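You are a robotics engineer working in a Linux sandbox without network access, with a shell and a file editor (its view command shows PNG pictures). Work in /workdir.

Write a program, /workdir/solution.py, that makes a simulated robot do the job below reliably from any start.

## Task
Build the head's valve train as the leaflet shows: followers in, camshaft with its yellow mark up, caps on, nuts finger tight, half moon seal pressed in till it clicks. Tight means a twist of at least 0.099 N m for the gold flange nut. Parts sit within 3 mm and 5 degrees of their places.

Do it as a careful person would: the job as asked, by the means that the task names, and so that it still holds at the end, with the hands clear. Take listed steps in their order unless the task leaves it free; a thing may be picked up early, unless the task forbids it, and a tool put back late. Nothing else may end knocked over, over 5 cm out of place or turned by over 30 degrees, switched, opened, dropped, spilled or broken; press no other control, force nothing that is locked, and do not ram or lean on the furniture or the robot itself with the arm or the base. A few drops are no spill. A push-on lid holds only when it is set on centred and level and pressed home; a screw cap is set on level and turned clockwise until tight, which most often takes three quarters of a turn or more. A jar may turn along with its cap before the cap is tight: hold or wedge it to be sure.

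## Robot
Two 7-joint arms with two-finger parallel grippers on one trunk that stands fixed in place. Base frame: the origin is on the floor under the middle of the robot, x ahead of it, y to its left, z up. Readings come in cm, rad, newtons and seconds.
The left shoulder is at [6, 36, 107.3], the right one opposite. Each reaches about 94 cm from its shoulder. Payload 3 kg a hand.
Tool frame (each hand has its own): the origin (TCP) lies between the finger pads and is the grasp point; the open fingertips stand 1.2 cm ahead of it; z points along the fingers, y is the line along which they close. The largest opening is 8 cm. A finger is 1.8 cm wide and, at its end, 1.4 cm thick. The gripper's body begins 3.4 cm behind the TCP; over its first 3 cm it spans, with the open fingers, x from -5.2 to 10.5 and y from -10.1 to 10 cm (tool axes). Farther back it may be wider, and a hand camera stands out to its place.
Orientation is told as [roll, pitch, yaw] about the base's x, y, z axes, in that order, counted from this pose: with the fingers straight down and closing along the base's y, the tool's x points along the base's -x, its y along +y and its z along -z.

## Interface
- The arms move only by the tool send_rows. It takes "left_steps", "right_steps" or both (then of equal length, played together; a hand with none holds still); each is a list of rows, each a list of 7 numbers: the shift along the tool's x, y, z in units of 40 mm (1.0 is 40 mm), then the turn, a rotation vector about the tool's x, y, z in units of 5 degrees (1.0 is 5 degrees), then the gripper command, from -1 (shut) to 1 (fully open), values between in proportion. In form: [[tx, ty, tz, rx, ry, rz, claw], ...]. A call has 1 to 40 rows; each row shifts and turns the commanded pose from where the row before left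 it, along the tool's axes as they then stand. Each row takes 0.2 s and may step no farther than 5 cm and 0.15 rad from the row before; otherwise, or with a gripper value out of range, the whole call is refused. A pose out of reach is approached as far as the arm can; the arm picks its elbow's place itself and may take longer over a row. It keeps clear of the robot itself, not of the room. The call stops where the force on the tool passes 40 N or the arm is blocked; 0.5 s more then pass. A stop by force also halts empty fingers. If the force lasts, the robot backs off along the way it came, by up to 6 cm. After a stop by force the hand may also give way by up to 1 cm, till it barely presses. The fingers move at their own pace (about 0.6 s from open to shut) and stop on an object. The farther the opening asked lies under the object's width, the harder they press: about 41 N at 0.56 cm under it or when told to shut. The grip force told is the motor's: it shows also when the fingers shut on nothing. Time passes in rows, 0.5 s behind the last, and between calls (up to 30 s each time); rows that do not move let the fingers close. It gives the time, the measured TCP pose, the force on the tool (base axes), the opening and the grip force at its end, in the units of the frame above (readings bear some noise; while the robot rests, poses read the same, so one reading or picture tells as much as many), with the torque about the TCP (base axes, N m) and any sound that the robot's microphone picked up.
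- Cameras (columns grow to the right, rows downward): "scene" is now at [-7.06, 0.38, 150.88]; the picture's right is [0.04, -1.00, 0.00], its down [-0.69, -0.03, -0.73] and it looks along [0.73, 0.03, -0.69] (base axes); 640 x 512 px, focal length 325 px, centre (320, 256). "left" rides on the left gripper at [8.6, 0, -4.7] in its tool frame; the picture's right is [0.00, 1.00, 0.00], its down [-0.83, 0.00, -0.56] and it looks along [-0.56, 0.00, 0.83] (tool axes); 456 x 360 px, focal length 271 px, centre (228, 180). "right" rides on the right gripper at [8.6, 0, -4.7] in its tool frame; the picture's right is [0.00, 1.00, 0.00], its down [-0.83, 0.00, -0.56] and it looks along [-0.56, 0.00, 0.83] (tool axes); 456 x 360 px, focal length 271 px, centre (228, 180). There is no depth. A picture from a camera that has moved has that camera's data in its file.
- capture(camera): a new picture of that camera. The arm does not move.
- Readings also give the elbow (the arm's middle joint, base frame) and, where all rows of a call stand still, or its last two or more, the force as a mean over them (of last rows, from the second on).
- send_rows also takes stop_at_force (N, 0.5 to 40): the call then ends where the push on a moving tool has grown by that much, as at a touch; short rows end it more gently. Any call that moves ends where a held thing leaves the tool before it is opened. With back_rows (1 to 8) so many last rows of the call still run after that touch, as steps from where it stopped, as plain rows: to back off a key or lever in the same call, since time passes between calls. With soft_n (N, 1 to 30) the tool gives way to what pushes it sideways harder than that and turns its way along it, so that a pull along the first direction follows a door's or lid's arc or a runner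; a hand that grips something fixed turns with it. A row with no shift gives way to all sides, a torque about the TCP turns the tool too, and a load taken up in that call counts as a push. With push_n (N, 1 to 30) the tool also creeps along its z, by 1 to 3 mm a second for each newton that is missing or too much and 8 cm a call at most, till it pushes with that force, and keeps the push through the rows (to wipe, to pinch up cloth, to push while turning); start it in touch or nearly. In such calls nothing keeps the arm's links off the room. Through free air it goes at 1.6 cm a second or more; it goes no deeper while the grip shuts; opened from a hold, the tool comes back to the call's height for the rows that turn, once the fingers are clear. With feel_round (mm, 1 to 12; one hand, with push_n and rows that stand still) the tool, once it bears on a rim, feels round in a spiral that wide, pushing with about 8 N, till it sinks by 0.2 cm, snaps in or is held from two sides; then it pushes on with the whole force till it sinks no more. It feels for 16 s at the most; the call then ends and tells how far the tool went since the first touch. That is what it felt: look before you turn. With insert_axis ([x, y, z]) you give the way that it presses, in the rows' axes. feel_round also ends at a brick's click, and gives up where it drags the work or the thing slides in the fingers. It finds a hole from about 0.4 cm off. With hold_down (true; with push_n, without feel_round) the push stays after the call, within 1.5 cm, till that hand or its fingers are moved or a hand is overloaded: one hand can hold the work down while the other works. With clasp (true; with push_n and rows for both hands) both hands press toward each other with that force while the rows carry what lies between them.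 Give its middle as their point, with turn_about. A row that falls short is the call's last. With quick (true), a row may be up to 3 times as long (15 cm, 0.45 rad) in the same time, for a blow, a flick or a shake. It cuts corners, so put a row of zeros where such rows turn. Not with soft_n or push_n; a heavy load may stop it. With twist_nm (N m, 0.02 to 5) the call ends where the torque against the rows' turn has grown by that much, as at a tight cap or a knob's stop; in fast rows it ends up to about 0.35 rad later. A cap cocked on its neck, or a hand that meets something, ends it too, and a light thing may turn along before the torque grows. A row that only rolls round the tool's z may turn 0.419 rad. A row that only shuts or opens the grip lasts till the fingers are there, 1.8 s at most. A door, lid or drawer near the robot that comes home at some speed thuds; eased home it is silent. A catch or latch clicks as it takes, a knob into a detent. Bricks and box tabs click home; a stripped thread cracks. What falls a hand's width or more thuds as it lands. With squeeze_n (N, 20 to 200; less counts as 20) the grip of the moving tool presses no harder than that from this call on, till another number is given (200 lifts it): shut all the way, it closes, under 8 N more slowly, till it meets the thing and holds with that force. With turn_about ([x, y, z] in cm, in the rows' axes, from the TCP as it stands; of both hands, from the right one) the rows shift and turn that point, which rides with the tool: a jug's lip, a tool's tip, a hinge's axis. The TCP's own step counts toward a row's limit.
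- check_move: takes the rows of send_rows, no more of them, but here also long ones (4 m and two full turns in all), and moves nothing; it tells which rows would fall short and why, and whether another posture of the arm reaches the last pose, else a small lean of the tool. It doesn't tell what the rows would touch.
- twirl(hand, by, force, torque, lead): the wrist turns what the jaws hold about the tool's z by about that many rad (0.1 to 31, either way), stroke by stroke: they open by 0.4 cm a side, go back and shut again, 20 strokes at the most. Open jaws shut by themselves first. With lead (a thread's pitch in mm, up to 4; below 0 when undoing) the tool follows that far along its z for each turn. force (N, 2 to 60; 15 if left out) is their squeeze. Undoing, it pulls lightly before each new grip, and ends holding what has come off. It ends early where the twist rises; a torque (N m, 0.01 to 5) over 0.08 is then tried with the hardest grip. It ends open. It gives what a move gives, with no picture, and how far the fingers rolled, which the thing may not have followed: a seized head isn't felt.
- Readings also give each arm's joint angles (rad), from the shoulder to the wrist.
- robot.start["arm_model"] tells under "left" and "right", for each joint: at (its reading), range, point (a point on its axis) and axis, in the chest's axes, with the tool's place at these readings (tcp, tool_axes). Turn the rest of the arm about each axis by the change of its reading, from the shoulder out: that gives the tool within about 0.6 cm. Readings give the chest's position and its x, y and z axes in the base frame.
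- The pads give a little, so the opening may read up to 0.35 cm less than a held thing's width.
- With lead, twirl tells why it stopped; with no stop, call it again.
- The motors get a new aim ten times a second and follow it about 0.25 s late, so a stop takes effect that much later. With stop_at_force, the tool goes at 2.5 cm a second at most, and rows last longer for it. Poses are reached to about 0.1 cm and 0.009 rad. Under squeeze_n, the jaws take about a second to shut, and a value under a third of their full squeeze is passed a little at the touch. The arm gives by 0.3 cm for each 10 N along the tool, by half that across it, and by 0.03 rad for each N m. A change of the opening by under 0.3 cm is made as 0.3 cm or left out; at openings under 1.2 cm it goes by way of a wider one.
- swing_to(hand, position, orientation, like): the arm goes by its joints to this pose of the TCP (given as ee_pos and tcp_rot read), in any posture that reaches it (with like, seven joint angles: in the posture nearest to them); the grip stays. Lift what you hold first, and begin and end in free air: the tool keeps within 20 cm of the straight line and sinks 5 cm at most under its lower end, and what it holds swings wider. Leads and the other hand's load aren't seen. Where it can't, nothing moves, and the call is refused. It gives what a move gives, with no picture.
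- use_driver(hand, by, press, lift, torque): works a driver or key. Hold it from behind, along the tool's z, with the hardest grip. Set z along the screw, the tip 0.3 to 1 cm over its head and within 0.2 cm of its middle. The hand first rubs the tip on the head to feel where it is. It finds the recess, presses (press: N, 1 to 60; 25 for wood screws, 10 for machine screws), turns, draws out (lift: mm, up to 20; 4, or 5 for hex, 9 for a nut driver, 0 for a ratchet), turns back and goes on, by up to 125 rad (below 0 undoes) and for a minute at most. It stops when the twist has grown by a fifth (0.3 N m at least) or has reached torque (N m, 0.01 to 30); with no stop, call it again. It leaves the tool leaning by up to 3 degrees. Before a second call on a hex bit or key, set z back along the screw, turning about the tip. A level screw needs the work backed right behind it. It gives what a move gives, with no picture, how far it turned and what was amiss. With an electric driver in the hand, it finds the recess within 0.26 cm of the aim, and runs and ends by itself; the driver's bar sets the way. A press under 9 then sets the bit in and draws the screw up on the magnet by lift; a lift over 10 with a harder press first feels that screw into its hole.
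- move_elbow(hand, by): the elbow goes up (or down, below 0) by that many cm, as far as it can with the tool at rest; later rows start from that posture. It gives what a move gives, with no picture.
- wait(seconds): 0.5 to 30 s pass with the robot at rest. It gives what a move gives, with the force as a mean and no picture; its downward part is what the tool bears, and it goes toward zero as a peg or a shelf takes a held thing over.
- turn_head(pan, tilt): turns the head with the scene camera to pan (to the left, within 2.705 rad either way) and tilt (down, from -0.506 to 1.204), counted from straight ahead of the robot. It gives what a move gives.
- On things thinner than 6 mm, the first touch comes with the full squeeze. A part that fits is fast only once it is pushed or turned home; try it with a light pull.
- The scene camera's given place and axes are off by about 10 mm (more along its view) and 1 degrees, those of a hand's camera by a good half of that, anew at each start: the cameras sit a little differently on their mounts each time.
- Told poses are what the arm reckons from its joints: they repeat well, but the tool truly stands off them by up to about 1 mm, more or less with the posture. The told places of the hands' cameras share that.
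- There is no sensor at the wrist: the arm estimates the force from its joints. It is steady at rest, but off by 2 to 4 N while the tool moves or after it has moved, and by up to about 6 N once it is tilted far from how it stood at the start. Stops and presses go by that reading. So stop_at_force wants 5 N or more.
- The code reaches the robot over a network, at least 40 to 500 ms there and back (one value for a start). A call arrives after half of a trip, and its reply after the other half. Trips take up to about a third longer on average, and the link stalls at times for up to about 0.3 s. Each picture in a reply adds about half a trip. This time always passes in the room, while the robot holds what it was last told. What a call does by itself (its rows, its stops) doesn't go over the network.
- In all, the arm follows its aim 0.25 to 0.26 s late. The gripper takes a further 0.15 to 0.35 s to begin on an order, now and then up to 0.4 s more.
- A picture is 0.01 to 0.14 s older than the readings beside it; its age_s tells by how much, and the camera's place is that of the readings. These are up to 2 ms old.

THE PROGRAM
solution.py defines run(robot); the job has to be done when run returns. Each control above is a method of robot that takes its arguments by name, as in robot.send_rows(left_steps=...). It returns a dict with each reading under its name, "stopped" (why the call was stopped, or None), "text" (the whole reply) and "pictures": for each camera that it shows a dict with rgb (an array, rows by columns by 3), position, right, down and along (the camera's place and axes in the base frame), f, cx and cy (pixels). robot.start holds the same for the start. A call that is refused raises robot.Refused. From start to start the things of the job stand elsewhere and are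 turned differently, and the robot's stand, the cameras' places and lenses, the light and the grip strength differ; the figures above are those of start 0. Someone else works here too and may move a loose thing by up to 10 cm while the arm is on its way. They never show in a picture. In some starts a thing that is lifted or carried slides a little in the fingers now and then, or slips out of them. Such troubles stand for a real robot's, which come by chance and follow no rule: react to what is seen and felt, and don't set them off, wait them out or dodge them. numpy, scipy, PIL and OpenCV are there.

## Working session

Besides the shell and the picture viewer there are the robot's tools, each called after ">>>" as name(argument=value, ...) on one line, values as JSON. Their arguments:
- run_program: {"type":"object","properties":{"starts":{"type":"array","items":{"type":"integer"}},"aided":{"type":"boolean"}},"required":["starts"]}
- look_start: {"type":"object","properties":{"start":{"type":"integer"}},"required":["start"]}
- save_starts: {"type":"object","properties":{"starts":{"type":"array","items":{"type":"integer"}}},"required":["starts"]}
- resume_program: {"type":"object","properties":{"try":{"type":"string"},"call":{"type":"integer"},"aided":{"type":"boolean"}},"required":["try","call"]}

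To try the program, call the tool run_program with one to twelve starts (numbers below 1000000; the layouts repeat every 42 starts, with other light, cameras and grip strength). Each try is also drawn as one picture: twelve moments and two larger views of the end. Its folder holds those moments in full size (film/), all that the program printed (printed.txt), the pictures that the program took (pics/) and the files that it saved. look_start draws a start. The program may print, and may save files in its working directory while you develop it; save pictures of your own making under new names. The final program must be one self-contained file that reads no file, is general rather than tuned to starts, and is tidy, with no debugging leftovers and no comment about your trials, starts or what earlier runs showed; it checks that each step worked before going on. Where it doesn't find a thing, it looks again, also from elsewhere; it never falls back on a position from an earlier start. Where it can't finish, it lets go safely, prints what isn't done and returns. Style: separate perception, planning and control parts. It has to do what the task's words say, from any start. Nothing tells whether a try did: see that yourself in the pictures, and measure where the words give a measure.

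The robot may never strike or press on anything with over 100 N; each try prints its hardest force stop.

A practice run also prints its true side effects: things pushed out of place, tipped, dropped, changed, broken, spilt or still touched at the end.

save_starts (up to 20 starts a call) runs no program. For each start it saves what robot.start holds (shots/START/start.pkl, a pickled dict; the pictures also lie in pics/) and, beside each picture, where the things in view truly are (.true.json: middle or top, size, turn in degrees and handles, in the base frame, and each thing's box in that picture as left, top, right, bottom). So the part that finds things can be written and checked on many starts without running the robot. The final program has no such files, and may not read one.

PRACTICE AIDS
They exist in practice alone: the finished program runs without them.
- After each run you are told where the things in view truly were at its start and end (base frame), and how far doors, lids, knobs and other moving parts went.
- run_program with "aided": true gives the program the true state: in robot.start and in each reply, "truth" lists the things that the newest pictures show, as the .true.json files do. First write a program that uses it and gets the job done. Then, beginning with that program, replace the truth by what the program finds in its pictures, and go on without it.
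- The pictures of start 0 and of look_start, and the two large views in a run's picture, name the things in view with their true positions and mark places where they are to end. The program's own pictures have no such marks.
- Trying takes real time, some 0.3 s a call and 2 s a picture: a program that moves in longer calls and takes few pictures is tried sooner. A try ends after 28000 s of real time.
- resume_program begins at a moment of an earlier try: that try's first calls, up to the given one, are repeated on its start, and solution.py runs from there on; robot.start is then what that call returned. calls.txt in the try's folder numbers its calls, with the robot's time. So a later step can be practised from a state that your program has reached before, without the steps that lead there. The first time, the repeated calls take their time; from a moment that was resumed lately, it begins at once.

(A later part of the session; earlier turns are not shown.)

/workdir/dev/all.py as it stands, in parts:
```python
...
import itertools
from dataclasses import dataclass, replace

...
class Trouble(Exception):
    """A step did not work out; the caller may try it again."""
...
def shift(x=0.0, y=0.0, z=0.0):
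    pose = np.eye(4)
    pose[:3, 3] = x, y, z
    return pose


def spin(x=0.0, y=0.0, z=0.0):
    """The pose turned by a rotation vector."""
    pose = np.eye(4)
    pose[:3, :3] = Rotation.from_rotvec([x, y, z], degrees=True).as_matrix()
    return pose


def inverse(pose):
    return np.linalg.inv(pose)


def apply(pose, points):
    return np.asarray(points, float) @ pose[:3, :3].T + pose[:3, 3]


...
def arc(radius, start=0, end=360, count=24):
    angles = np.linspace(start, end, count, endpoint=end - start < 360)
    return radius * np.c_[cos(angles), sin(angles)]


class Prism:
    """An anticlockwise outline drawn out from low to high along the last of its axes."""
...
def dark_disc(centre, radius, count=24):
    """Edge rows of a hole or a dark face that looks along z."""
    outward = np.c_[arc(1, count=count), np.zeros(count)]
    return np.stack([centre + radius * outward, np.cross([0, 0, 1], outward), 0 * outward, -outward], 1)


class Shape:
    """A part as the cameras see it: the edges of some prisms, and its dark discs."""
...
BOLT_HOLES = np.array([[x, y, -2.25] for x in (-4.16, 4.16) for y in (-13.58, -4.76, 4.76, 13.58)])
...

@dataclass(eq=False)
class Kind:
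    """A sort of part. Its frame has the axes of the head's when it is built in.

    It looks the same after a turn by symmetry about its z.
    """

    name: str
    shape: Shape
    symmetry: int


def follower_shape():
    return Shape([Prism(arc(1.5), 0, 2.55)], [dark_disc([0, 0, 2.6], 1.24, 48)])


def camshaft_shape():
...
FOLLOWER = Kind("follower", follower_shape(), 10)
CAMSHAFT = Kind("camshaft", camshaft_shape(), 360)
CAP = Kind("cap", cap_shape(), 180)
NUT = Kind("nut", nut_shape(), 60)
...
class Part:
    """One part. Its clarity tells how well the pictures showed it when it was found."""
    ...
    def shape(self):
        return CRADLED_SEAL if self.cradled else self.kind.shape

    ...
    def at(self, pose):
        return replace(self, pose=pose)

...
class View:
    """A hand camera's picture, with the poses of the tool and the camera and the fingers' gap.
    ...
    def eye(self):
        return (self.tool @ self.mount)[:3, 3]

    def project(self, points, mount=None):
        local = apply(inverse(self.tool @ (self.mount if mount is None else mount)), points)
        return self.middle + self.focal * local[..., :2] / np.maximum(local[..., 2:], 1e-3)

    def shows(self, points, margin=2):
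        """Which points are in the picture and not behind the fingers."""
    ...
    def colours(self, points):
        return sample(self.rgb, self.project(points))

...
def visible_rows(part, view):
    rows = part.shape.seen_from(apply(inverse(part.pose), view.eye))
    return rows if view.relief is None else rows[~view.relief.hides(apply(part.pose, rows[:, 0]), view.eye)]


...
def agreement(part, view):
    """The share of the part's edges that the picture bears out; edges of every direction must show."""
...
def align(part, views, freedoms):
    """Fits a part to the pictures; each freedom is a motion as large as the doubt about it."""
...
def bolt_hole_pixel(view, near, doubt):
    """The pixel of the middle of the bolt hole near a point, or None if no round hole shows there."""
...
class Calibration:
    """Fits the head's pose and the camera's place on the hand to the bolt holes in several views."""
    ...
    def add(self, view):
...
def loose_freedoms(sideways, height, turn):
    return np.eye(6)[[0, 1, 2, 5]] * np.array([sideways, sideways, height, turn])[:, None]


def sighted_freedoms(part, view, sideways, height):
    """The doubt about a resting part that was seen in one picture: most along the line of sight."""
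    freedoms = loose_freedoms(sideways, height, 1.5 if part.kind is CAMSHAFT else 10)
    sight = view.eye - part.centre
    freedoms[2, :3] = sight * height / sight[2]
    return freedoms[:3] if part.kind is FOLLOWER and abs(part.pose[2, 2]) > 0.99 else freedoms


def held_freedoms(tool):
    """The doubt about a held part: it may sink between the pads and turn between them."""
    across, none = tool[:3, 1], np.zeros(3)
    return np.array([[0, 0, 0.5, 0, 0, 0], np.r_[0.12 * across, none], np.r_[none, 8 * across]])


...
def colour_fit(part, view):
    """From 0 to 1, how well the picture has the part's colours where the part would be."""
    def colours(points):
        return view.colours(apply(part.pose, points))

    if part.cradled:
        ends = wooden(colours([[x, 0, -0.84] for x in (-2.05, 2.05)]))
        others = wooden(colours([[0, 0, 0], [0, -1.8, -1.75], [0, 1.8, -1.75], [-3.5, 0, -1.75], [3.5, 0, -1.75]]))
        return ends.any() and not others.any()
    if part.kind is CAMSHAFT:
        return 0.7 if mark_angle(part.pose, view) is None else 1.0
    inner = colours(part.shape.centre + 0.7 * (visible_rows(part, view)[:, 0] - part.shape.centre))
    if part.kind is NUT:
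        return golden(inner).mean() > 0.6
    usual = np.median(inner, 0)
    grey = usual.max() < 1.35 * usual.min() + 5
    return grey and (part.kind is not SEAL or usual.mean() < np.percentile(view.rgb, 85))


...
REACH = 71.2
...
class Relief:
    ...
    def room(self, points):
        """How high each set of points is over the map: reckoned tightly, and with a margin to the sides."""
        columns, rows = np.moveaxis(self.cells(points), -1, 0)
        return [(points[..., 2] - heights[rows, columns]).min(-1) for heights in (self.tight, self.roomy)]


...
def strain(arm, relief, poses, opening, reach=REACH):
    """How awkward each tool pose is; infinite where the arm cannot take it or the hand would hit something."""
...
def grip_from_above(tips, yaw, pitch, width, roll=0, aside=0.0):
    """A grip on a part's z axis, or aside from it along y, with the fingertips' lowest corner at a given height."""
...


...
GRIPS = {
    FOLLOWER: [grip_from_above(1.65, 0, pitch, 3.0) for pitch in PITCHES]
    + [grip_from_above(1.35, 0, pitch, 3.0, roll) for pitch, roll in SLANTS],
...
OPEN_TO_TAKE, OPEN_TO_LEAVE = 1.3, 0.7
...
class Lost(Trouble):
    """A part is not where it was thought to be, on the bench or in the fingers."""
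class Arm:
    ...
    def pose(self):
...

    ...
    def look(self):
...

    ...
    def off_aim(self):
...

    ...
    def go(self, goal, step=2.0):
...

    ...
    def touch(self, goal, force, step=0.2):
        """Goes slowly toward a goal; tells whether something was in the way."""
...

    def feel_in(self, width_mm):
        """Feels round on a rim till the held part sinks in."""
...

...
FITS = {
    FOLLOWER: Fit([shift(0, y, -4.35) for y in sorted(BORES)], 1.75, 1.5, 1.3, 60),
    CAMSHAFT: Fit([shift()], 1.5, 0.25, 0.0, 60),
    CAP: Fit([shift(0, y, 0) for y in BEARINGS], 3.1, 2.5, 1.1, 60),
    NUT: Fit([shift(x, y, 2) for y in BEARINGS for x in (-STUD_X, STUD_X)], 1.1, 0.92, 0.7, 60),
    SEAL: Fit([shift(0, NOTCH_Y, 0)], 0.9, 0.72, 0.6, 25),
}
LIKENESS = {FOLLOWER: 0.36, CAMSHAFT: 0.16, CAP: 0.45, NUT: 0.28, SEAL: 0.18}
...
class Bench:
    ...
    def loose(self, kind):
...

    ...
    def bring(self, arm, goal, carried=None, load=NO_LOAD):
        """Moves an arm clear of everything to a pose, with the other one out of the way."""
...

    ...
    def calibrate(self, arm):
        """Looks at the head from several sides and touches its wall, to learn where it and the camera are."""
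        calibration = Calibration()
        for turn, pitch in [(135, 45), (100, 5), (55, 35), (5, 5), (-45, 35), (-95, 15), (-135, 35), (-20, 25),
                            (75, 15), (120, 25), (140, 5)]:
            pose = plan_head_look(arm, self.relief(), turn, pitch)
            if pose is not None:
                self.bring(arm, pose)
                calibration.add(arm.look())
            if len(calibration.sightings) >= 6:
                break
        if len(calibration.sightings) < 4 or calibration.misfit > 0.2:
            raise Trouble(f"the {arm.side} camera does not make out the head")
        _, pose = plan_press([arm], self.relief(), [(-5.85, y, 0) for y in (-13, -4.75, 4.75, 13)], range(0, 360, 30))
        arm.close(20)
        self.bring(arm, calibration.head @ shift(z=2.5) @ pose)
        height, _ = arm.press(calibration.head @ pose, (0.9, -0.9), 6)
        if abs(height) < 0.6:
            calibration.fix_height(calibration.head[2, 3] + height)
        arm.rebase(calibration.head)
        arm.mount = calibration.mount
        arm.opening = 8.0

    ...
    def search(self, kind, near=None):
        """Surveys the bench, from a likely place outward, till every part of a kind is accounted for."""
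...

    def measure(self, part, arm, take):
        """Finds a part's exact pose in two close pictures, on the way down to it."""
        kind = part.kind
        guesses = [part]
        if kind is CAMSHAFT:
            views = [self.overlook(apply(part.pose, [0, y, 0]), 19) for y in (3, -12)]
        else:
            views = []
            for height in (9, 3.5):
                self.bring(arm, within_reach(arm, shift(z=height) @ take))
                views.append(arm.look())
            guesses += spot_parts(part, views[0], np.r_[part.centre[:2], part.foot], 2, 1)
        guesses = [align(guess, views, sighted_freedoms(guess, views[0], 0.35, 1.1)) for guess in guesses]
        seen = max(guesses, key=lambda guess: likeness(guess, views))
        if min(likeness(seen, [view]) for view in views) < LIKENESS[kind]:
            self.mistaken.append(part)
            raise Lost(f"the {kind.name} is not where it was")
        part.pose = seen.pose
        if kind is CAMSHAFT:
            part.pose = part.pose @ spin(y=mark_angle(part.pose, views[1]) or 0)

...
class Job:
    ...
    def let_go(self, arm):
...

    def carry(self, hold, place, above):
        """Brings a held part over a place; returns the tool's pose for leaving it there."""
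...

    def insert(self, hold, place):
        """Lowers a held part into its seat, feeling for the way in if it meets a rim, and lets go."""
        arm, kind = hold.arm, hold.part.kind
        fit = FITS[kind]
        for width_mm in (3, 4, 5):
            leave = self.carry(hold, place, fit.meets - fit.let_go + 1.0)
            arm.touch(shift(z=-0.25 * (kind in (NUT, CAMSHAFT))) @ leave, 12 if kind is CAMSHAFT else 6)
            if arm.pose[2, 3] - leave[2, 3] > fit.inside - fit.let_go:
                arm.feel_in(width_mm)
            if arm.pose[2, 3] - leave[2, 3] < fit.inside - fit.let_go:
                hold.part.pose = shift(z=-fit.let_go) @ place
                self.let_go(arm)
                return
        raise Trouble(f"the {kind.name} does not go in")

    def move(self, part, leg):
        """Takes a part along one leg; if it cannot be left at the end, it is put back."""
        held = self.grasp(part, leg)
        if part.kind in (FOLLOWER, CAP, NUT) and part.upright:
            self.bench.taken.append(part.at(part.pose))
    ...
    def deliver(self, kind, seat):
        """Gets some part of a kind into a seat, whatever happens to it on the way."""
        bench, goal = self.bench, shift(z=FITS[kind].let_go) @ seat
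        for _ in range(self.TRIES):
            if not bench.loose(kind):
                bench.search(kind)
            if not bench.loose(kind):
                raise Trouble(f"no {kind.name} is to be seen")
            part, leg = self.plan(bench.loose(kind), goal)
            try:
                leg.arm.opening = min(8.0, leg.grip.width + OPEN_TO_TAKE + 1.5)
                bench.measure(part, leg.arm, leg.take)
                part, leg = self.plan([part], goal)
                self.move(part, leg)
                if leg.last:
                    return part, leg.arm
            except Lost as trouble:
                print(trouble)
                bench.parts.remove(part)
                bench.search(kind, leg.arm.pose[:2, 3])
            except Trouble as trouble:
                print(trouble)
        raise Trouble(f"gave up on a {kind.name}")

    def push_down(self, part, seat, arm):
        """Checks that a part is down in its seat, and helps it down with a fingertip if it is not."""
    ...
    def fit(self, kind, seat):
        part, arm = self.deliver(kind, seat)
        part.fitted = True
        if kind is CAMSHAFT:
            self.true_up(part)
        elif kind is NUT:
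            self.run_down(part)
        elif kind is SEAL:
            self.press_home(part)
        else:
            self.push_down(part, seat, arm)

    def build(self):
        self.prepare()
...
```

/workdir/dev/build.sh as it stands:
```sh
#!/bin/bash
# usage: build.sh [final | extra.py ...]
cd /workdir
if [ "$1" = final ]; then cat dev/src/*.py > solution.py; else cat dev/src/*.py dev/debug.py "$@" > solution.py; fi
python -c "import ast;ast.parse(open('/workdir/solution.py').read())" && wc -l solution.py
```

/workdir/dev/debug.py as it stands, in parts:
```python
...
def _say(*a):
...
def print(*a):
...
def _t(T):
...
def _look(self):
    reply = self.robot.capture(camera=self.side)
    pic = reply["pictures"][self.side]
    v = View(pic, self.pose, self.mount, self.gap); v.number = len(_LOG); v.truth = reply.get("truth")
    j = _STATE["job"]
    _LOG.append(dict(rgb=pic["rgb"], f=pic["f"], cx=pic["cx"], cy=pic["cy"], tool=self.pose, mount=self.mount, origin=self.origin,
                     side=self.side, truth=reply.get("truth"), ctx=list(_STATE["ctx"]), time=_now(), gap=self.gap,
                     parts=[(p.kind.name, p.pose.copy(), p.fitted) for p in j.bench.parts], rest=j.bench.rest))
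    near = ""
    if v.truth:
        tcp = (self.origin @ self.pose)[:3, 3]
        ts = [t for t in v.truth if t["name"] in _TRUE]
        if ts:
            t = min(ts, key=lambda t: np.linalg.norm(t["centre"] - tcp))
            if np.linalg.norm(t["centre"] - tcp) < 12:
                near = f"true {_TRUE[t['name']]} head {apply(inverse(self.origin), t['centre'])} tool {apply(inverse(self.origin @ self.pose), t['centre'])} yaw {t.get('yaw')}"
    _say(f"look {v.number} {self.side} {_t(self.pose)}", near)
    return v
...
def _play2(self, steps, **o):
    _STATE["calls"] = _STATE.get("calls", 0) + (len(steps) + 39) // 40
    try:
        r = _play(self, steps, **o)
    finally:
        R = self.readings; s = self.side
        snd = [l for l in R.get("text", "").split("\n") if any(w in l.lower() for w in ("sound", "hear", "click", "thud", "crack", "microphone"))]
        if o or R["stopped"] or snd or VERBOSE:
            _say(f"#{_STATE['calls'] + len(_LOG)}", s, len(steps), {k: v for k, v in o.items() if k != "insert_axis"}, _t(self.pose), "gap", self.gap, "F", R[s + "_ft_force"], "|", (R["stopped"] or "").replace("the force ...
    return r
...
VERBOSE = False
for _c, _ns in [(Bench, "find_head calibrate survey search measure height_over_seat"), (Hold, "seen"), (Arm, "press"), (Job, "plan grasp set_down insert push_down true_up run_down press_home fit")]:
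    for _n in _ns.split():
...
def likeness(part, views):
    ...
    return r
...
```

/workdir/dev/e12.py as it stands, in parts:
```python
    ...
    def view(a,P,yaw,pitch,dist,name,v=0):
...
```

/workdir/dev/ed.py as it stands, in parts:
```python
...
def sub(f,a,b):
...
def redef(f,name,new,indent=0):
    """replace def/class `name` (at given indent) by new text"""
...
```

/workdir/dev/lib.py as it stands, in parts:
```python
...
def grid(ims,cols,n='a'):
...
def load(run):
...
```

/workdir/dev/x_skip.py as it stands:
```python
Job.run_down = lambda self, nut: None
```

View /workdir/view/a.png

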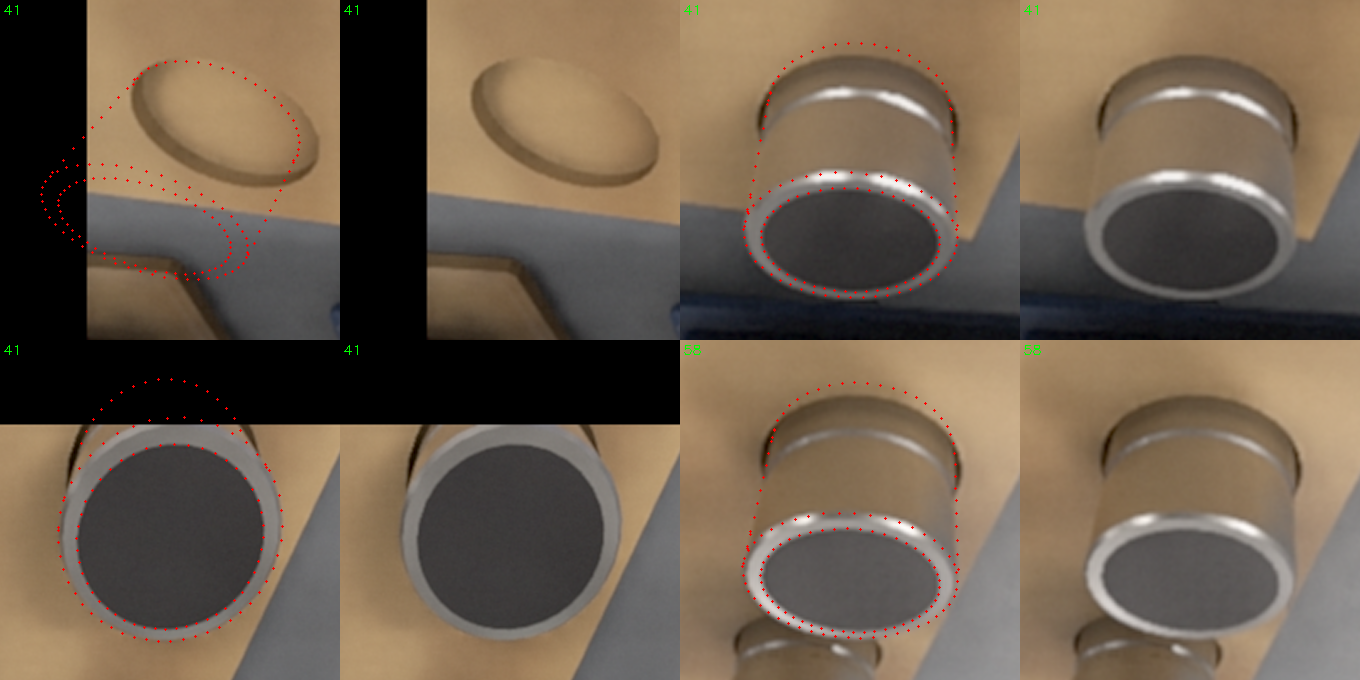

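```bash
cd /workdir; cat > dev/pairs.py <<'E'
exec(open('/workdir/dev/lib.py').read())
TRUE={"cam follower":FOLLOWER,"new camshaft":CAMSHAFT,"cam cap":CAP,"gold flange nut":NUT}
def pairs(runs,kind):
    out=[]
    for r in runs:
        L=load(r); R=L['views']
        for i in range(len(R)-1):
            a,b=R[i],R[i+1]
            if a['side']==b['side'] and b['truth'] and np.linalg.norm(a['tool'][:3,3]-b['tool'][:3,3]-[0,0,5.5])<1.2 and np.abs(a['tool'][:3,:3]-b['tool'][:3,:3]).max()<.03:
                tcp=(b['origin']@b['tool'])[:3,3]; t=min([t for t in b['truth'] if t['name'] in TRUE],key=lambda t:np.linalg.norm(t['centre']-tcp),default=None)
                if t and TRUE[t['name']] is kind and t['tilt']<3 and np.linalg.norm((t['centre']-tcp)[:2])<1.5:
                    c=apply(inverse(b['origin']),t['centre']); out.append((r,i,[L['V'][i],L['V'][i+1]],c,t['yaw']+90,t['size']))
    return out
E
cat > /tmp/t6.py <<'E'
exec(open('/workdir/dev/pairs.py').read())
P=pairs(['025_start0','025_start5','025_start14','023_start3','023_start7','023_start16','023_start20'],FOLLOWER); print(len(P))
def test(name,shape):
    FOLLOWER.shape=shape; E=[]
    for r,i,views,c,yaw,size in P:
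        p=Part(FOLLOWER,shift(*c-[0,0,1.3])); q=align(p,views,sighted_freedoms(p,views[0],.35,1.1))
        e=q.pose[:3,3]-p.pose[:3,3]; x=views[0].tool[:3,0]*[1,1,0]; x/=np.linalg.norm(x)
        E.append([e@x,e@np.cross([0,0,1],x),e[2],np.mean([agreement(q,v) for v in views])])
    E=np.array(E); print(name,'mean',E.mean(0),'sd',E.std(0))
test('old',follower_shape())
for ro,zo,rd,low in [(1.5,2.55,1.24,.3),(1.46,2.55,1.24,.3),(1.46,2.55,1.22,.3),(1.48,2.55,1.22,0),(1.48,2.5,1.2,0),(1.47,2.55,1.2,0)]:
    test((ro,zo,rd,low),Shape([Prism(arc(ro),low,zo)],[dark_disc([0,0,2.6],rd,48)]))
E
python /tmp/t6.py
```

```text
38
old mean [-0.088 -0.009 -0.108  0.579] sd [0.084 0.04  0.051 0.049]
(1.5, 2.55, 1.24, 0.3) mean [-0.025 -0.01  -0.058  0.583] sd [0.075 0.039 0.043 0.042]
(1.46, 2.55, 1.24, 0.3) mean [ 0.013 -0.012 -0.023  0.573] sd [0.086 0.039 0.047 0.042]
(1.46, 2.55, 1.22, 0.3) mean [ 0.068 -0.011  0.031  0.58 ] sd [0.091 0.04  0.059 0.045]
(1.48, 2.55, 1.22, 0) mean [-0.015 -0.009 -0.038  0.579] sd [0.079 0.04  0.054 0.051]
(1.48, 2.5, 1.2, 0) mean [ 0.025 -0.01   0.01   0.568] sd [0.083 0.041 0.064 0.044]
(1.47, 2.55, 1.2, 0) mean [ 0.05  -0.01   0.024  0.568] sd [0.084 0.041 0.062 0.053]
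```

```bash
cd /workdir; cat > /tmp/t6.py <<'E'
exec(open('/workdir/dev/pairs.py').read())
P=pairs(['025_start0','025_start5','025_start14','023_start3','023_start7','023_start16','023_start20'],FOLLOWER); print(len(P))
FOLLOWER.shape=Shape([Prism(arc(1.485),0.1,2.55)],[dark_disc([0,0,2.6],1.225,48)])
G={}
for r,i,views,c,yaw,size in P:
    p=Part(FOLLOWER,shift(*c-[0,0,1.3])); q=align(p,views,sighted_freedoms(p,views[0],.35,1.1))
    e=q.pose[:3,3]-p.pose[:3,3]; x=views[0].tool[:3,0]*[1,1,0]; x/=np.linalg.norm(x)
    G.setdefault((r,views[0].rec['side']),[]).append([e@x,e@np.cross([0,0,1],x),e[2]])
for k,E in G.items(): print(k,len(E),np.mean(E,0),np.std(E,0))
ims=[]
for r,i in (('025_start0',41),('025_start0',18),('025_start5',45),('025_start5',31),('025_start14',18),('023_start7',30)):
    L=load(r); v=L['V'][i]; g=v.gap/2
    pts=np.array([[x,s*(g+d),z] for s in (-1,1) for d in (0,1.4) for x in (-.9,.9) for z in (1.2,-.6)])
    uv=v.project(apply(v.tool,pts)); c=uv[pts[:,1]>0].mean(0); k=5
    M=np.array([[k,0,220-k*c[0]],[0,k,170-k*c[1]]]); im=cv2.warpAffine(v.rgb,M,(440,340),flags=cv2.INTER_CUBIC); im=(255*(np.clip(im,0,255)/255)**.6).astype(np.uint8)
    for u in uv*k+M[:,2]: cv2.circle(im,tuple(np.round(u).astype(int).tolist()),2,(255,0,0),-1)
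    ims.append(im)
grid(ims,3)
E
python /tmp/t6.py
```

```text
38
('025_start0', 'right') 3 [-0.038 -0.032  0.007] [0.067 0.056 0.043]
('025_start0', 'left') 7 [-0.009 -0.007 -0.041] [0.032 0.016 0.028]
('025_start5', 'right') 4 [-0.032 -0.038 -0.034] [0.044 0.017 0.019]
('025_start5', 'left') 7 [-0.041 -0.024 -0.089] [0.068 0.042 0.037]
('025_start14', 'right') 4 [ 0.007 -0.    -0.013] [0.013 0.042 0.011]
('025_start14', 'left') 6 [-0.012  0.009 -0.008] [0.049 0.026 0.054]
('023_start3', 'left') 2 [ 0.197 -0.008  0.009] [0.037 0.027 0.019]
('023_start7', 'left') 2 [-0.013  0.035 -0.065] [0.007 0.008 0.002]
('023_start16', 'right') 2 [-0.116 -0.002 -0.049] [0.103 0.082 0.028]
('023_start20', 'left') 1 [-0.081  0.017 -0.16 ] [0. 0. 0.]
```

View /workdir/view/a.png

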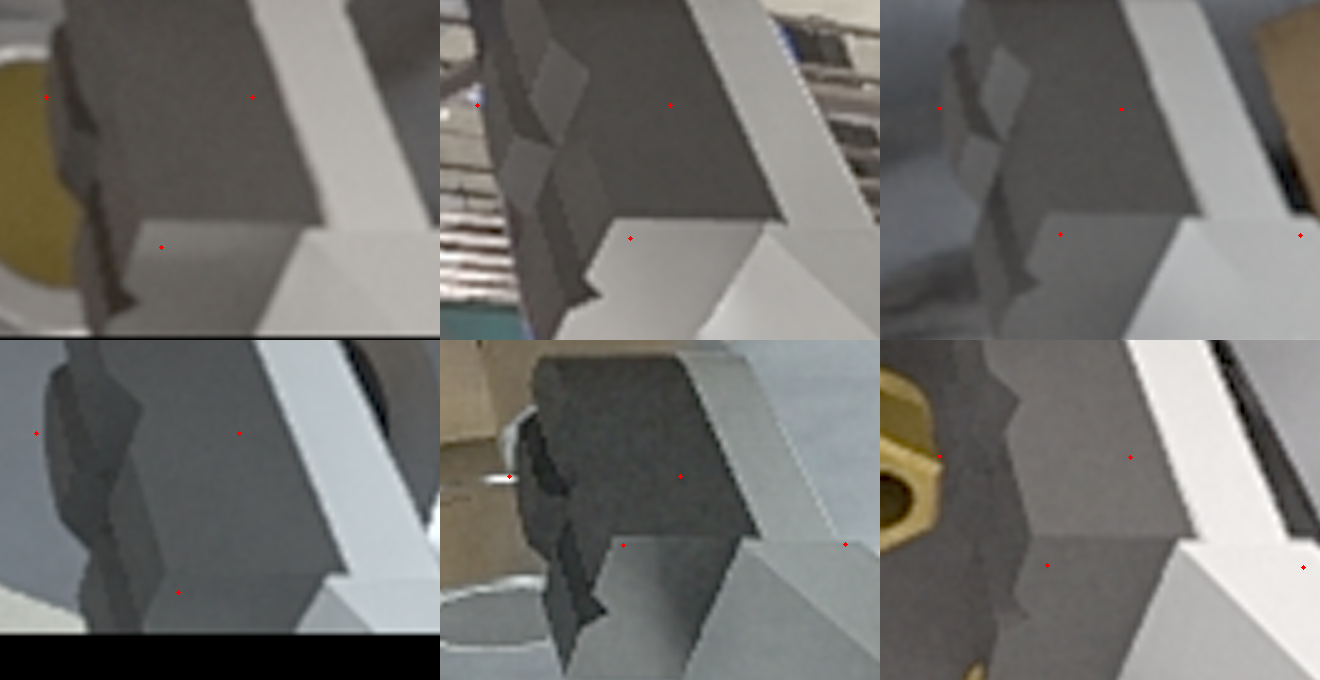

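```bash
cd /workdir; python - <<'E'
import sys; sys.path.insert(0,'/workdir/dev')
from ed import *
sub('b_','return Shape([Prism(arc(1.5), 0, 2.55)], [dark_disc([0, 0, 2.6], 1.24, 48)])','return Shape([Prism(arc(1.48), 0, 2.55)], [dark_disc([0, 0, 2.6], 1.215, 48)])')
sub('d_','''    inner = colours(part.shape.centre + 0.7 * (visible_rows(part, view)[:, 0] - part.shape.centre))
''','''    inner = colours(part.shape.centre + 0.7 * (visible_rows(part, view)[:, 0] - part.shape.centre))
    if part.kind is FOLLOWER and part.upright:
        inner = colours(np.c_[arc(0.8), np.full(24, 2.6)])
''')
sub('d_','''def held_freedoms(tool):''','''def tilt_freedoms(angle):
    return np.vstack([loose_freedoms(0.25, 0.35, 0)[:3], angle * np.eye(6)[3:5]])


def held_freedoms(tool):''')
sub('e_','grip_from_above(1.65, 0, pitch, 3.0)','grip_from_above(1.7, 0, pitch, 3.0)')
redef('g_','Fit','''
@dataclass
class Fit:
    """How a kind of part goes in, by its heights over its seat.

    It meets the head at the first, is surely inside below the second, and rests at the last.
    It is let go at the third, or lower if the hand has room.
    """

    seats: list
    meets: float
    inside: float
    let_go: float
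    rests: float
    squeeze: float
''')
sub('g_','1.75, 1.5, 1.3, 60)','1.75, 1.35, 1.15, 0, 60)')
sub('g_','1.5, 0.25, 0.0, 60)','1.5, 0.25, 0, 0, 60)')
sub('g_','3.1, 2.5, 1.1, 60)','3.1, 2.5, 1.1, 0, 60)')
sub('g_','1.1, 0.92, 0.7, 60)','1.1, 0.92, 0.7, 0.7, 60)')
sub('g_','0.9, 0.72, 0.6, 25)','0.9, 0.72, 0.6, 0.6, 25)')
sub('g_','''            if pose is not None:
                self.bring(arm, pose)
                calibration.add(arm.look())
''','''            if pose is not None:
                with suppress(Trouble):
                    self.bring(arm, pose)
                    calibration.add(arm.look())
''')
sub('a_','from dataclasses','from contextlib import suppress\nfrom dataclasses')
sub('g_','''        seen = max(guesses, key=lambda guess: likeness(guess, views))
''','''        seen = max(guesses, key=lambda guess: likeness(guess, views))
        if kind is not CAMSHAFT:
            tilted = align(seen, views, tilt_freedoms(14))
            seen = tilted if likeness(tilted, views) > 1.25 * likeness(seen, views) else seen
''')
redef('g_','height_over_seat','''
    def check_seat(self, part, seat, view):
        """Makes sure from a picture that a part that was let go has come to rest in its seat."""
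        view.relief = self.relief(part)
        fit = FITS[part.kind]
        seen = part.at(shift(0, 0, seat[2, 3] + fit.meets / 2 - part.pose[2, 3]) @ part.pose)
        seen = align(seen, [view], loose_freedoms(0.08, fit.meets / 2 + 0.3, 30 if part.kind is NUT else 1))
        if likeness(seen, [view]) < 0.6 * LIKENESS[part.kind]:
            raise Lost(f"the {part.kind.name} does not show in its place")
        if seen.pose[2, 3] - seat[2, 3] > fit.rests + 0.3:
            part.pose = seen.pose
            raise Trouble(f"the {part.kind.name} has not gone down into its seat")
''',4)
redef('g_','insert','''
    def insert(self, hold, place):
        """Lowers a held part into its seat, feeling for the way in if it meets a rim, and lets go."""
        arm, part = hold.arm, hold.part
        fit, relief = FITS[part.kind], self.bench.relief(part)
        for width_mm in (3, 4, 5):
            leave = self.carry(hold, place, fit.meets - fit.let_go + 1.0)
            lower = np.array([shift(z=-depth) @ leave for depth in np.arange(0, fit.let_go - fit.rests + 0.26, 0.05)])
            roomy = np.isfinite(strain(arm, relief, lower, arm.gap + OPEN_TO_LEAVE, REACH + 0.4))
            lowest, inside = lower[max(0, np.cumprod(roomy).sum() - 1)], leave[2, 3] + fit.inside - fit.let_go
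            arm.touch(lowest, 12 if part.kind is CAMSHAFT else 6)
            if arm.pose[2, 3] > inside:
                arm.feel_in(width_mm)
            if arm.pose[2, 3] < inside:
                part.pose = shift(z=fit.rests - fit.let_go) @ place
                self.let_go(arm)
                return
        raise Trouble(f"the {part.kind.name} does not go in")
''',4)
redef('g_','push_down','',4)
sub('g_','''                if leg.last:
                    return part, leg.arm
''','''                if leg.last:
                    if kind is not CAMSHAFT:
                        bench.check_seat(part, seat, leg.arm.look())
                    return part
''')
sub('g_','part, arm = self.deliver(kind, seat)','part = self.deliver(kind, seat)')
sub('g_','''        else:
            self.push_down(part, seat, arm)
''','')
sub('g_','''            if not bench.loose(kind):
                bench.search(kind)
''','''            if not bench.loose(kind):
                bench.mistaken.clear()
                bench.search(kind)
''')
s=open('/workdir/dev/debug.py').read()
s=s.replace('height_over_seat','check_seat')
s=s.replace('''        if o or R["stopped"] or snd or VERBOSE:''','''        if not R["stopped"] and "push_n" not in o and self.off_aim(): _say("OFF AIM", _t(self.aim), _t(self.pose), R[s + "_joint angles"], R["text"].split("\\n")[-3:])
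        if o or R["stopped"] or snd or VERBOSE:''')
s=s.replace('''yaw {t.get('yaw')}"''','''yaw {t.get('yaw')} tilt {t.get('tilt')}"''')
open('/workdir/dev/debug.py','w').write(s)
E
dev/build.sh dev/x_skip.py
```

```text
1692 solution.py
```

>>> run_program(starts=[0,5,14,16], aided=true)

```text
start 0: the program ran to its end; ended at 885 s after 417 calls; force stops 0; side effects: none; picture: runs/026_start0/film.png
truly, at the start (base frame, cm): cam follower middle [65.1, 27.5, 74.3], turned -95.0 degrees; cam follower middle [64.6, 21.3, 74.3], turned -95.0 degrees; cam follower middle [71.1, 26.9, 74.3], turned -95.0 degrees; cam follower middle [70.5, 20.8, 74.3], turned -95.0 degrees; cam follower middle [77.1, 26.4, 74.3], turned -95.0 degrees; cam follower middle [76.5, 20.2, 74.3], turned -95.0 degrees; new camshaft middle [64.5, -1.0, 76.2], turned -90.0 degrees; cam cap middle [70.5, -27.6, 73.8], turned -2.0 degrees; cam cap middle [75.1, -27.8, 73.8], turned -2.0 degrees; cam cap middle [79.7, -27.9, 73.8], turned -2.0 degrees; gold flange nut middle [61.4, -22.9, 73.3], turned -92.0 degrees; gold flange nut middle [61.3, -27.4, 73.3], turned -92.0 degrees; gold flange nut middle [61.2, -31.9, 73.3], turned -92.0 degrees; gold flange nut middle [66.0, -23.0, 73.3], turned -92.0 degrees; gold flange nut middle [65.9, -27.5, 73.3], turned -92.0 degrees; gold flange nut middle [65.8, -32.0, 73.3], turned -92.0 degrees
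truly, at the end (base frame, cm): cam follower middle [79.5, -7.9, 81.0], turned -118.0 degrees; cam follower middle [79.5, -13.3, 81.0], turned -30.0 degrees; cam follower middle [79.5, 5.9, 81.0], turned -94.0 degrees; cam follower middle [79.5, -3.7, 81.0], turned -120.0 degrees; cam follower middle [79.5, 11.3, 81.0], turned 118.0 degrees; cam follower middle [79.5, 1.7, 81.0], turned -103.0 degrees; new camshaft middle [79.5, -2.3, 84.0], turned -90.0 degrees; cam cap middle [79.5, -1.0, 85.1], turned -90.0 degrees; cam cap middle [79.5, -1.0, 87.2], turned -90.0 degrees; cam cap middle [79.7, -27.8, 73.8], turned -2.0 degrees; gold flange nut middle [61.4, -22.9, 73.3], turned -92.0 degrees; gold flange nut middle [61.3, -27.4, 73.3], turned -92.0 degrees; gold flange nut middle [61.2, -31.9, 73.3], turned -92.0 degrees; gold flange nut middle [66.0, -23.0, 73.3], turned -92.0 degrees; gold flange nut middle [65.9, -27.5, 73.3], turned -92.0 degrees; gold flange nut middle [65.8, -32.0, 73.3], turned -92.0 degrees
[501] the cap does not show in its place
[585] the cap has not gone down into its seat
[687] the cap does not go in
[781] the cap does not go in
[811] the cap has not gone down into its seat
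[834] the cap has not gone down into its seat
[857] the cap has not gone down into its seat
[880] the cap has not gone down into its seat
[880] stopped: gave up on a cap
[885] not done: 3 x cap
[885] not done: 6 x nut
[885] not done: 1 x seal

start 5: the program ran to its end; ended at 802 s after 402 calls; force stops 0; side effects: none; picture: runs/026_start5/film.png
truly, at the start (base frame, cm): cam follower middle [63.3, 25.8, 74.3], turned -81.0 degrees; cam follower middle [64.3, 19.6, 74.3], turned -81.0 degrees; cam follower middle [69.3, 26.7, 74.3], turned -81.0 degrees; cam follower middle [70.2, 20.5, 74.3], turned -81.0 degrees; cam follower middle [75.2, 27.6, 74.3], turned -81.0 degrees; cam follower middle [76.1, 21.5, 74.3], turned -81.0 degrees; new camshaft middle [63.3, -1.3, 76.2], turned -94.0 degrees; cam cap middle [71.9, -27.2, 73.8], turned -4.0 degrees; cam cap middle [76.5, -27.5, 73.8], turned -4.0 degrees; cam cap middle [81.1, -27.8, 73.8], turned -4.0 degrees; gold flange nut middle [63.1, -22.1, 73.3], turned -94.0 degrees; gold flange nut middle [62.8, -26.6, 73.3], turned -94.0 degrees; gold flange nut middle [62.5, -31.1, 73.3], turned -94.0 degrees; gold flange nut middle [67.7, -22.4, 73.3], turned -94.0 degrees; gold flange nut middle [67.4, -26.9, 73.3], turned -94.0 degrees; gold flange nut middle [67.1, -31.4, 73.3], turned -94.0 degrees
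truly, at the end (base frame, cm): cam follower middle [79.5, -7.9, 81.0], turned -116.0 degrees; cam follower middle [79.5, -13.3, 81.0], turned -15.0 degrees; cam follower middle [79.5, 5.9, 81.0], turned -78.0 degrees; cam follower middle [79.5, -3.7, 81.0], turned -16.0 degrees; cam follower middle [79.5, 11.3, 81.0], turned 132.0 degrees; cam follower middle [79.5, 1.7, 81.0], turned -116.0 degrees; new camshaft middle [79.5, -2.5, 84.0], turned -90.0 degrees; cam cap middle [79.5, -1.1, 85.1], turned -90.0 degrees; cam cap middle [79.4, -1.0, 87.2], turned -90.0 degrees; cam cap middle [81.0, -27.8, 73.8], turned -4.0 degrees; gold flange nut middle [63.1, -22.1, 73.3], turned -94.0 degrees; gold flange nut middle [62.8, -26.6, 73.3], turned -94.0 degrees; gold flange nut middle [62.5, -31.1, 73.3], turned -94.0 degrees; gold flange nut middle [67.7, -22.4, 73.3], turned -94.0 degrees; gold flange nut middle [67.4, -26.9, 73.3], turned -94.0 degrees; gold flange nut middle [67.1, -31.4, 73.3], turned -94.0 degrees
[132] the part left the fingers
[474] the cap does not show in its place
[558] the cap has not gone down into its seat
[658] the cap does not go in
[697] the right arm falls short
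[727] the cap has not gone down into its seat
[751] the cap has not gone down into its seat
[774] the cap has not gone down into its seat
[798] the cap has not gone down into its seat
[798] stopped: gave up on a cap
[802] not done: 3 x cap
[802] not done: 6 x nut
[802] not done: 1 x seal

start 14: the program ran to its end; ended at 539 s after 222 calls; force stops 0; side effects: none; picture: runs/026_start14/film.png
truly, at the start (base frame, cm): cam follower middle [72.2, 17.0, 74.3], turned -103.0 degrees; cam follower middle [70.8, 11.0, 74.3], turned -103.0 degrees; cam follower middle [78.0, 15.7, 74.3], turned -103.0 degrees; cam follower middle [76.6, 9.6, 74.3], turned -103.0 degrees; cam follower middle [83.9, 14.3, 74.3], turned -103.0 degrees; cam follower middle [82.5, 8.3, 74.3], turned -103.0 degrees; new camshaft middle [61.7, -12.8, 76.2], turned -91.0 degrees; cam cap middle [71.5, -36.8, 73.8], turned 0.0 degrees; cam cap middle [76.1, -36.8, 73.8], turned 0.0 degrees; cam cap middle [80.7, -36.9, 73.8], turned 0.0 degrees; gold flange nut middle [62.3, -32.2, 73.3], turned -90.0 degrees; gold flange nut middle [62.3, -36.7, 73.3], turned -90.0 degrees; gold flange nut middle [62.2, -41.2, 73.3], turned -90.0 degrees; gold flange nut middle [66.9, -32.3, 73.3], turned -90.0 degrees; gold flange nut middle [66.9, -36.8, 73.3], turned -90.0 degrees; gold flange nut middle [66.8, -41.3, 73.3], turned -90.0 degrees
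truly, at the end (base frame, cm): cam follower middle [14.7, 7.6, 5.9], turned -49.0 degrees; cam follower middle [79.5, -23.3, 81.0], turned 0.0 degrees; cam follower middle [79.5, -13.7, 81.0], turned 87.0 degrees; cam follower middle [79.5, -17.9, 81.0], turned -178.0 degrees; cam follower middle [79.5, -8.3, 81.0], turned 153.0 degrees; cam follower middle [82.5, 8.3, 74.3], turned -103.0 degrees; new camshaft middle [61.7, -12.8, 76.2], turned -91.0 degrees; cam cap middle [71.5, -36.8, 73.8], turned 0.0 degrees; cam cap middle [76.1, -36.8, 73.8], turned 0.0 degrees; cam cap middle [80.7, -36.9, 73.8], turned 0.0 degrees; gold flange nut middle [62.3, -32.2, 73.3], turned -90.0 degrees; gold flange nut middle [62.3, -36.7, 73.3], turned -90.0 degrees; gold flange nut middle [62.2, -41.2, 73.3], turned -90.0 degrees; gold flange nut middle [66.9, -32.3, 73.3], turned -90.0 degrees; gold flange nut middle [66.9, -36.8, 73.3], turned -90.0 degrees; gold flange nut middle [66.8, -41.3, 73.3], turned -90.0 degrees
[210] the follower is not where it was
[529] no way to bring a follower to its place
[529] stopped: no way to bring a follower to its place
[538] not done: 2 x follower
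[538] not done: 1 x camshaft
[538] not done: 3 x cap
[538] not done: 6 x nut
[538] not done: 1 x seal

start 16: the program ran to its end; ended at 613 s after 347 calls; force stops 0; side effects: none; picture: runs/026_start16/film.png
truly, at the start (base frame, cm): cam follower middle [57.7, -10.5, 74.3], turned -78.0 degrees; cam follower middle [59.0, -16.6, 74.3], turned -78.0 degrees; cam follower middle [63.6, -9.3, 74.3], turned -78.0 degrees; cam follower middle [64.9, -15.3, 74.3], turned -78.0 degrees; cam follower middle [69.5, -8.0, 74.3], turned -78.0 degrees; cam follower middle [70.7, -14.1, 74.3], turned -78.0 degrees; new camshaft middle [49.5, -37.4, 76.2], turned -95.0 degrees; cam cap middle [56.5, -61.8, 73.8], turned -1.0 degrees; cam cap middle [61.1, -61.8, 73.8], turned -1.0 degrees; cam cap middle [65.7, -61.9, 73.8], turned -1.0 degrees; gold flange nut middle [47.4, -57.1, 73.3], turned -91.0 degrees; gold flange nut middle [47.3, -61.6, 73.3], turned -91.0 degrees; gold flange nut middle [47.2, -66.1, 73.3], turned -91.0 degrees; gold flange nut middle [52.0, -57.2, 73.3], turned -91.0 degrees; gold flange nut middle [51.9, -61.7, 73.3], turned -91.0 degrees; gold flange nut middle [51.8, -66.2, 73.3], turned -91.0 degrees
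truly, at the end (base frame, cm): cam follower middle [64.5, -48.3, 81.0], turned -56.0 degrees; cam follower middle [64.5, -23.7, 81.0], turned -135.0 degrees; cam follower middle [64.5, -38.7, 81.0], turned 94.0 degrees; cam follower middle [64.5, -33.3, 81.0], turned -91.0 degrees; cam follower middle [64.5, -42.9, 81.0], turned -76.0 degrees; cam follower middle [64.5, -29.1, 81.0], turned 78.0 degrees; new camshaft middle [64.5, -37.4, 84.0], turned -90.0 degrees; cam cap middle [56.5, -61.8, 73.8], turned -1.0 degrees; cam cap middle [64.5, -36.0, 87.2], turned -90.0 degrees; cam cap middle [64.5, -36.0, 85.1], turned -90.0 degrees; gold flange nut middle [47.4, -57.1, 73.3], turned -91.0 degrees; gold flange nut middle [47.3, -61.6, 73.3], turned -91.0 degrees; gold flange nut middle [47.2, -66.1, 73.3], turned -91.0 degrees; gold flange nut middle [52.0, -57.2, 73.3], turned -91.0 degrees; gold flange nut middle [51.9, -61.7, 73.3], turned -91.0 degrees; gold flange nut middle [51.8, -66.2, 73.3], turned -91.0 degrees
[403] the cap does not show in its place
[482] the cap has not gone down into its seat
[504] the cap has not gone down into its seat
[525] the cap has not gone down into its seat
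[546] the cap has not gone down into its seat
[568] the cap has not gone down into its seat
[589] the cap has not gone down into its seat
[611] the cap has not gone down into its seat
[611] stopped: gave up on a cap
[613] not done: 3 x cap
[613] not done: 6 x nut
[613] not done: 1 x seal
```

```bash
cd /workdir; cat > /tmp/t7.py <<'E'
exec(open('/workdir/dev/lib.py').read())
from scipy.sparse import lil_matrix
sets=[]
for r in ['026_start0','026_start5','026_start14','026_start16','025_start0','025_start5','025_start14','023_start3','023_start7','023_start20']:
    L=load(r)
    for k,side in enumerate(('left','right')):
        S=[]
        for i,rec in enumerate(L['views']):
            if rec['side']==side and rec['gap']>3 and not any(n=='camshaft' and f for n,_,f in rec['parts']):
                tool=inverse(L['origins'][k])@rec['origin']@rec['tool']; v=View(rec,tool,L['mounts'][k],rec['gap'])
                if np.hypot(*v.eye[:2])>24 or v.eye[2]<8: continue
                px=[bolt_hole_pixel(v,h,.3) if v.shows(h,8) else None for h in BOLT_HOLES]
                seen=[j for j,p in enumerate(px) if p is not None and np.linalg.norm(p-v.project(BOLT_HOLES[j]))<3]
                if len(seen)>=3: S.append((v,seen,np.array([px[j] for j in seen])))
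        if len(S)>=5: sets.append((r,side,S,L['origins'][k],L['mounts'][k]))
res=[]
for r,side,S,o,m in sets:
    def f(x):
        H=np.array([[sx*x[0],y,-2.25] for sx in (-1,1) for y in (-x[2],-x[1],x[1],x[2])]); head=shift(*x[3:6])@spin(z=x[6]); mt=m@shift(*x[7:10])@spin(*x[10:13])
        W=x[13:].reshape(-1,6)
        return np.r_[np.concatenate([(v.project(apply(head,H[s]),mt@shift(*w[:3])@spin(*w[3:]))-p).ravel() for (v,s,p),w in zip(S,W)])/.2,(W/Calibration.WOBBLE).ravel()]
    x0=np.r_[4.16,4.76,13.58,np.zeros(10+6*len(S))]
    x=least_squares(f,x0,loss='soft_l1').x; res.append(x[:13]); print(r,side,len(S),x[:3],'head',apply(o,x[3:6]).round(2),x[5].round(2))
print(np.mean(res,0)[:7],np.std(res,0)[:7])
E
python /tmp/t7.py
```

```text
026_start0 left 6 [ 4.205  4.803 13.698] head [79.5  -1.02 83.93] -0.13
026_start0 right 7 [ 4.198  4.802 13.677] head [79.53 -0.94 83.92] -0.15
026_start5 left 7 [ 4.191  4.792 13.668] head [79.5  -0.99 83.96] -0.08
026_start5 right 8 [ 4.204  4.807 13.696] head [79.49 -1.03 83.98] -0.08
026_start14 left 6 [ 4.217  4.828 13.752] head [ 79.53 -11.    84.05] -0.04
026_start14 right 8 [ 4.196  4.804 13.688] head [ 79.49 -11.01  83.96] -0.1
026_start16 left 6 [ 4.216  4.825 13.75 ] head [ 64.49 -36.02  83.97] -0.11
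026_start16 right 8 [ 4.205  4.811 13.695] head [ 64.53 -36.11  84.01] -0.15
025_start0 left 6 [ 4.203  4.803 13.701] head [79.51 -1.01 83.92] -0.13
025_start0 right 7 [ 4.198  4.801 13.677] head [79.53 -0.96 83.97] -0.15
025_start5 left 9 [ 4.193  4.792 13.671] head [79.48 -0.99 83.99] -0.05
025_start5 right 7 [ 4.209  4.811 13.706] head [79.51 -1.01 83.91] -0.13
025_start14 left 7 [ 4.202  4.805 13.704] head [ 79.51 -10.99  84.  ] -0.09
025_start14 right 8 [ 4.19   4.795 13.664] head [ 79.48 -11.01  83.97] -0.1
023_start3 left 6 [ 4.167  4.764 13.581] head [79.51 -0.86 83.97] 0.0
023_start3 right 7 [ 4.189  4.796 13.659] head [79.5  -1.   83.95] -0.01
023_start7 left 6 [ 4.197  4.802 13.683] head [79.48  8.99 83.98] -0.01
023_start7 right 7 [ 4.208  4.81  13.712] head [79.52  9.05 83.94] 0.12
023_start20 left 6 [ 4.219  4.825 13.76 ] head [ 79.56 -21.03  83.86] -0.04
023_start20 right 8 [ 4.204  4.803 13.692] head [ 79.53 -20.97  84.  ] -0.05
[ 4.201  4.804 13.692  0.018 -0.009 -0.074 -0.047] [0.011 0.013 0.038 0.015 0.034 0.065 0.121]
```

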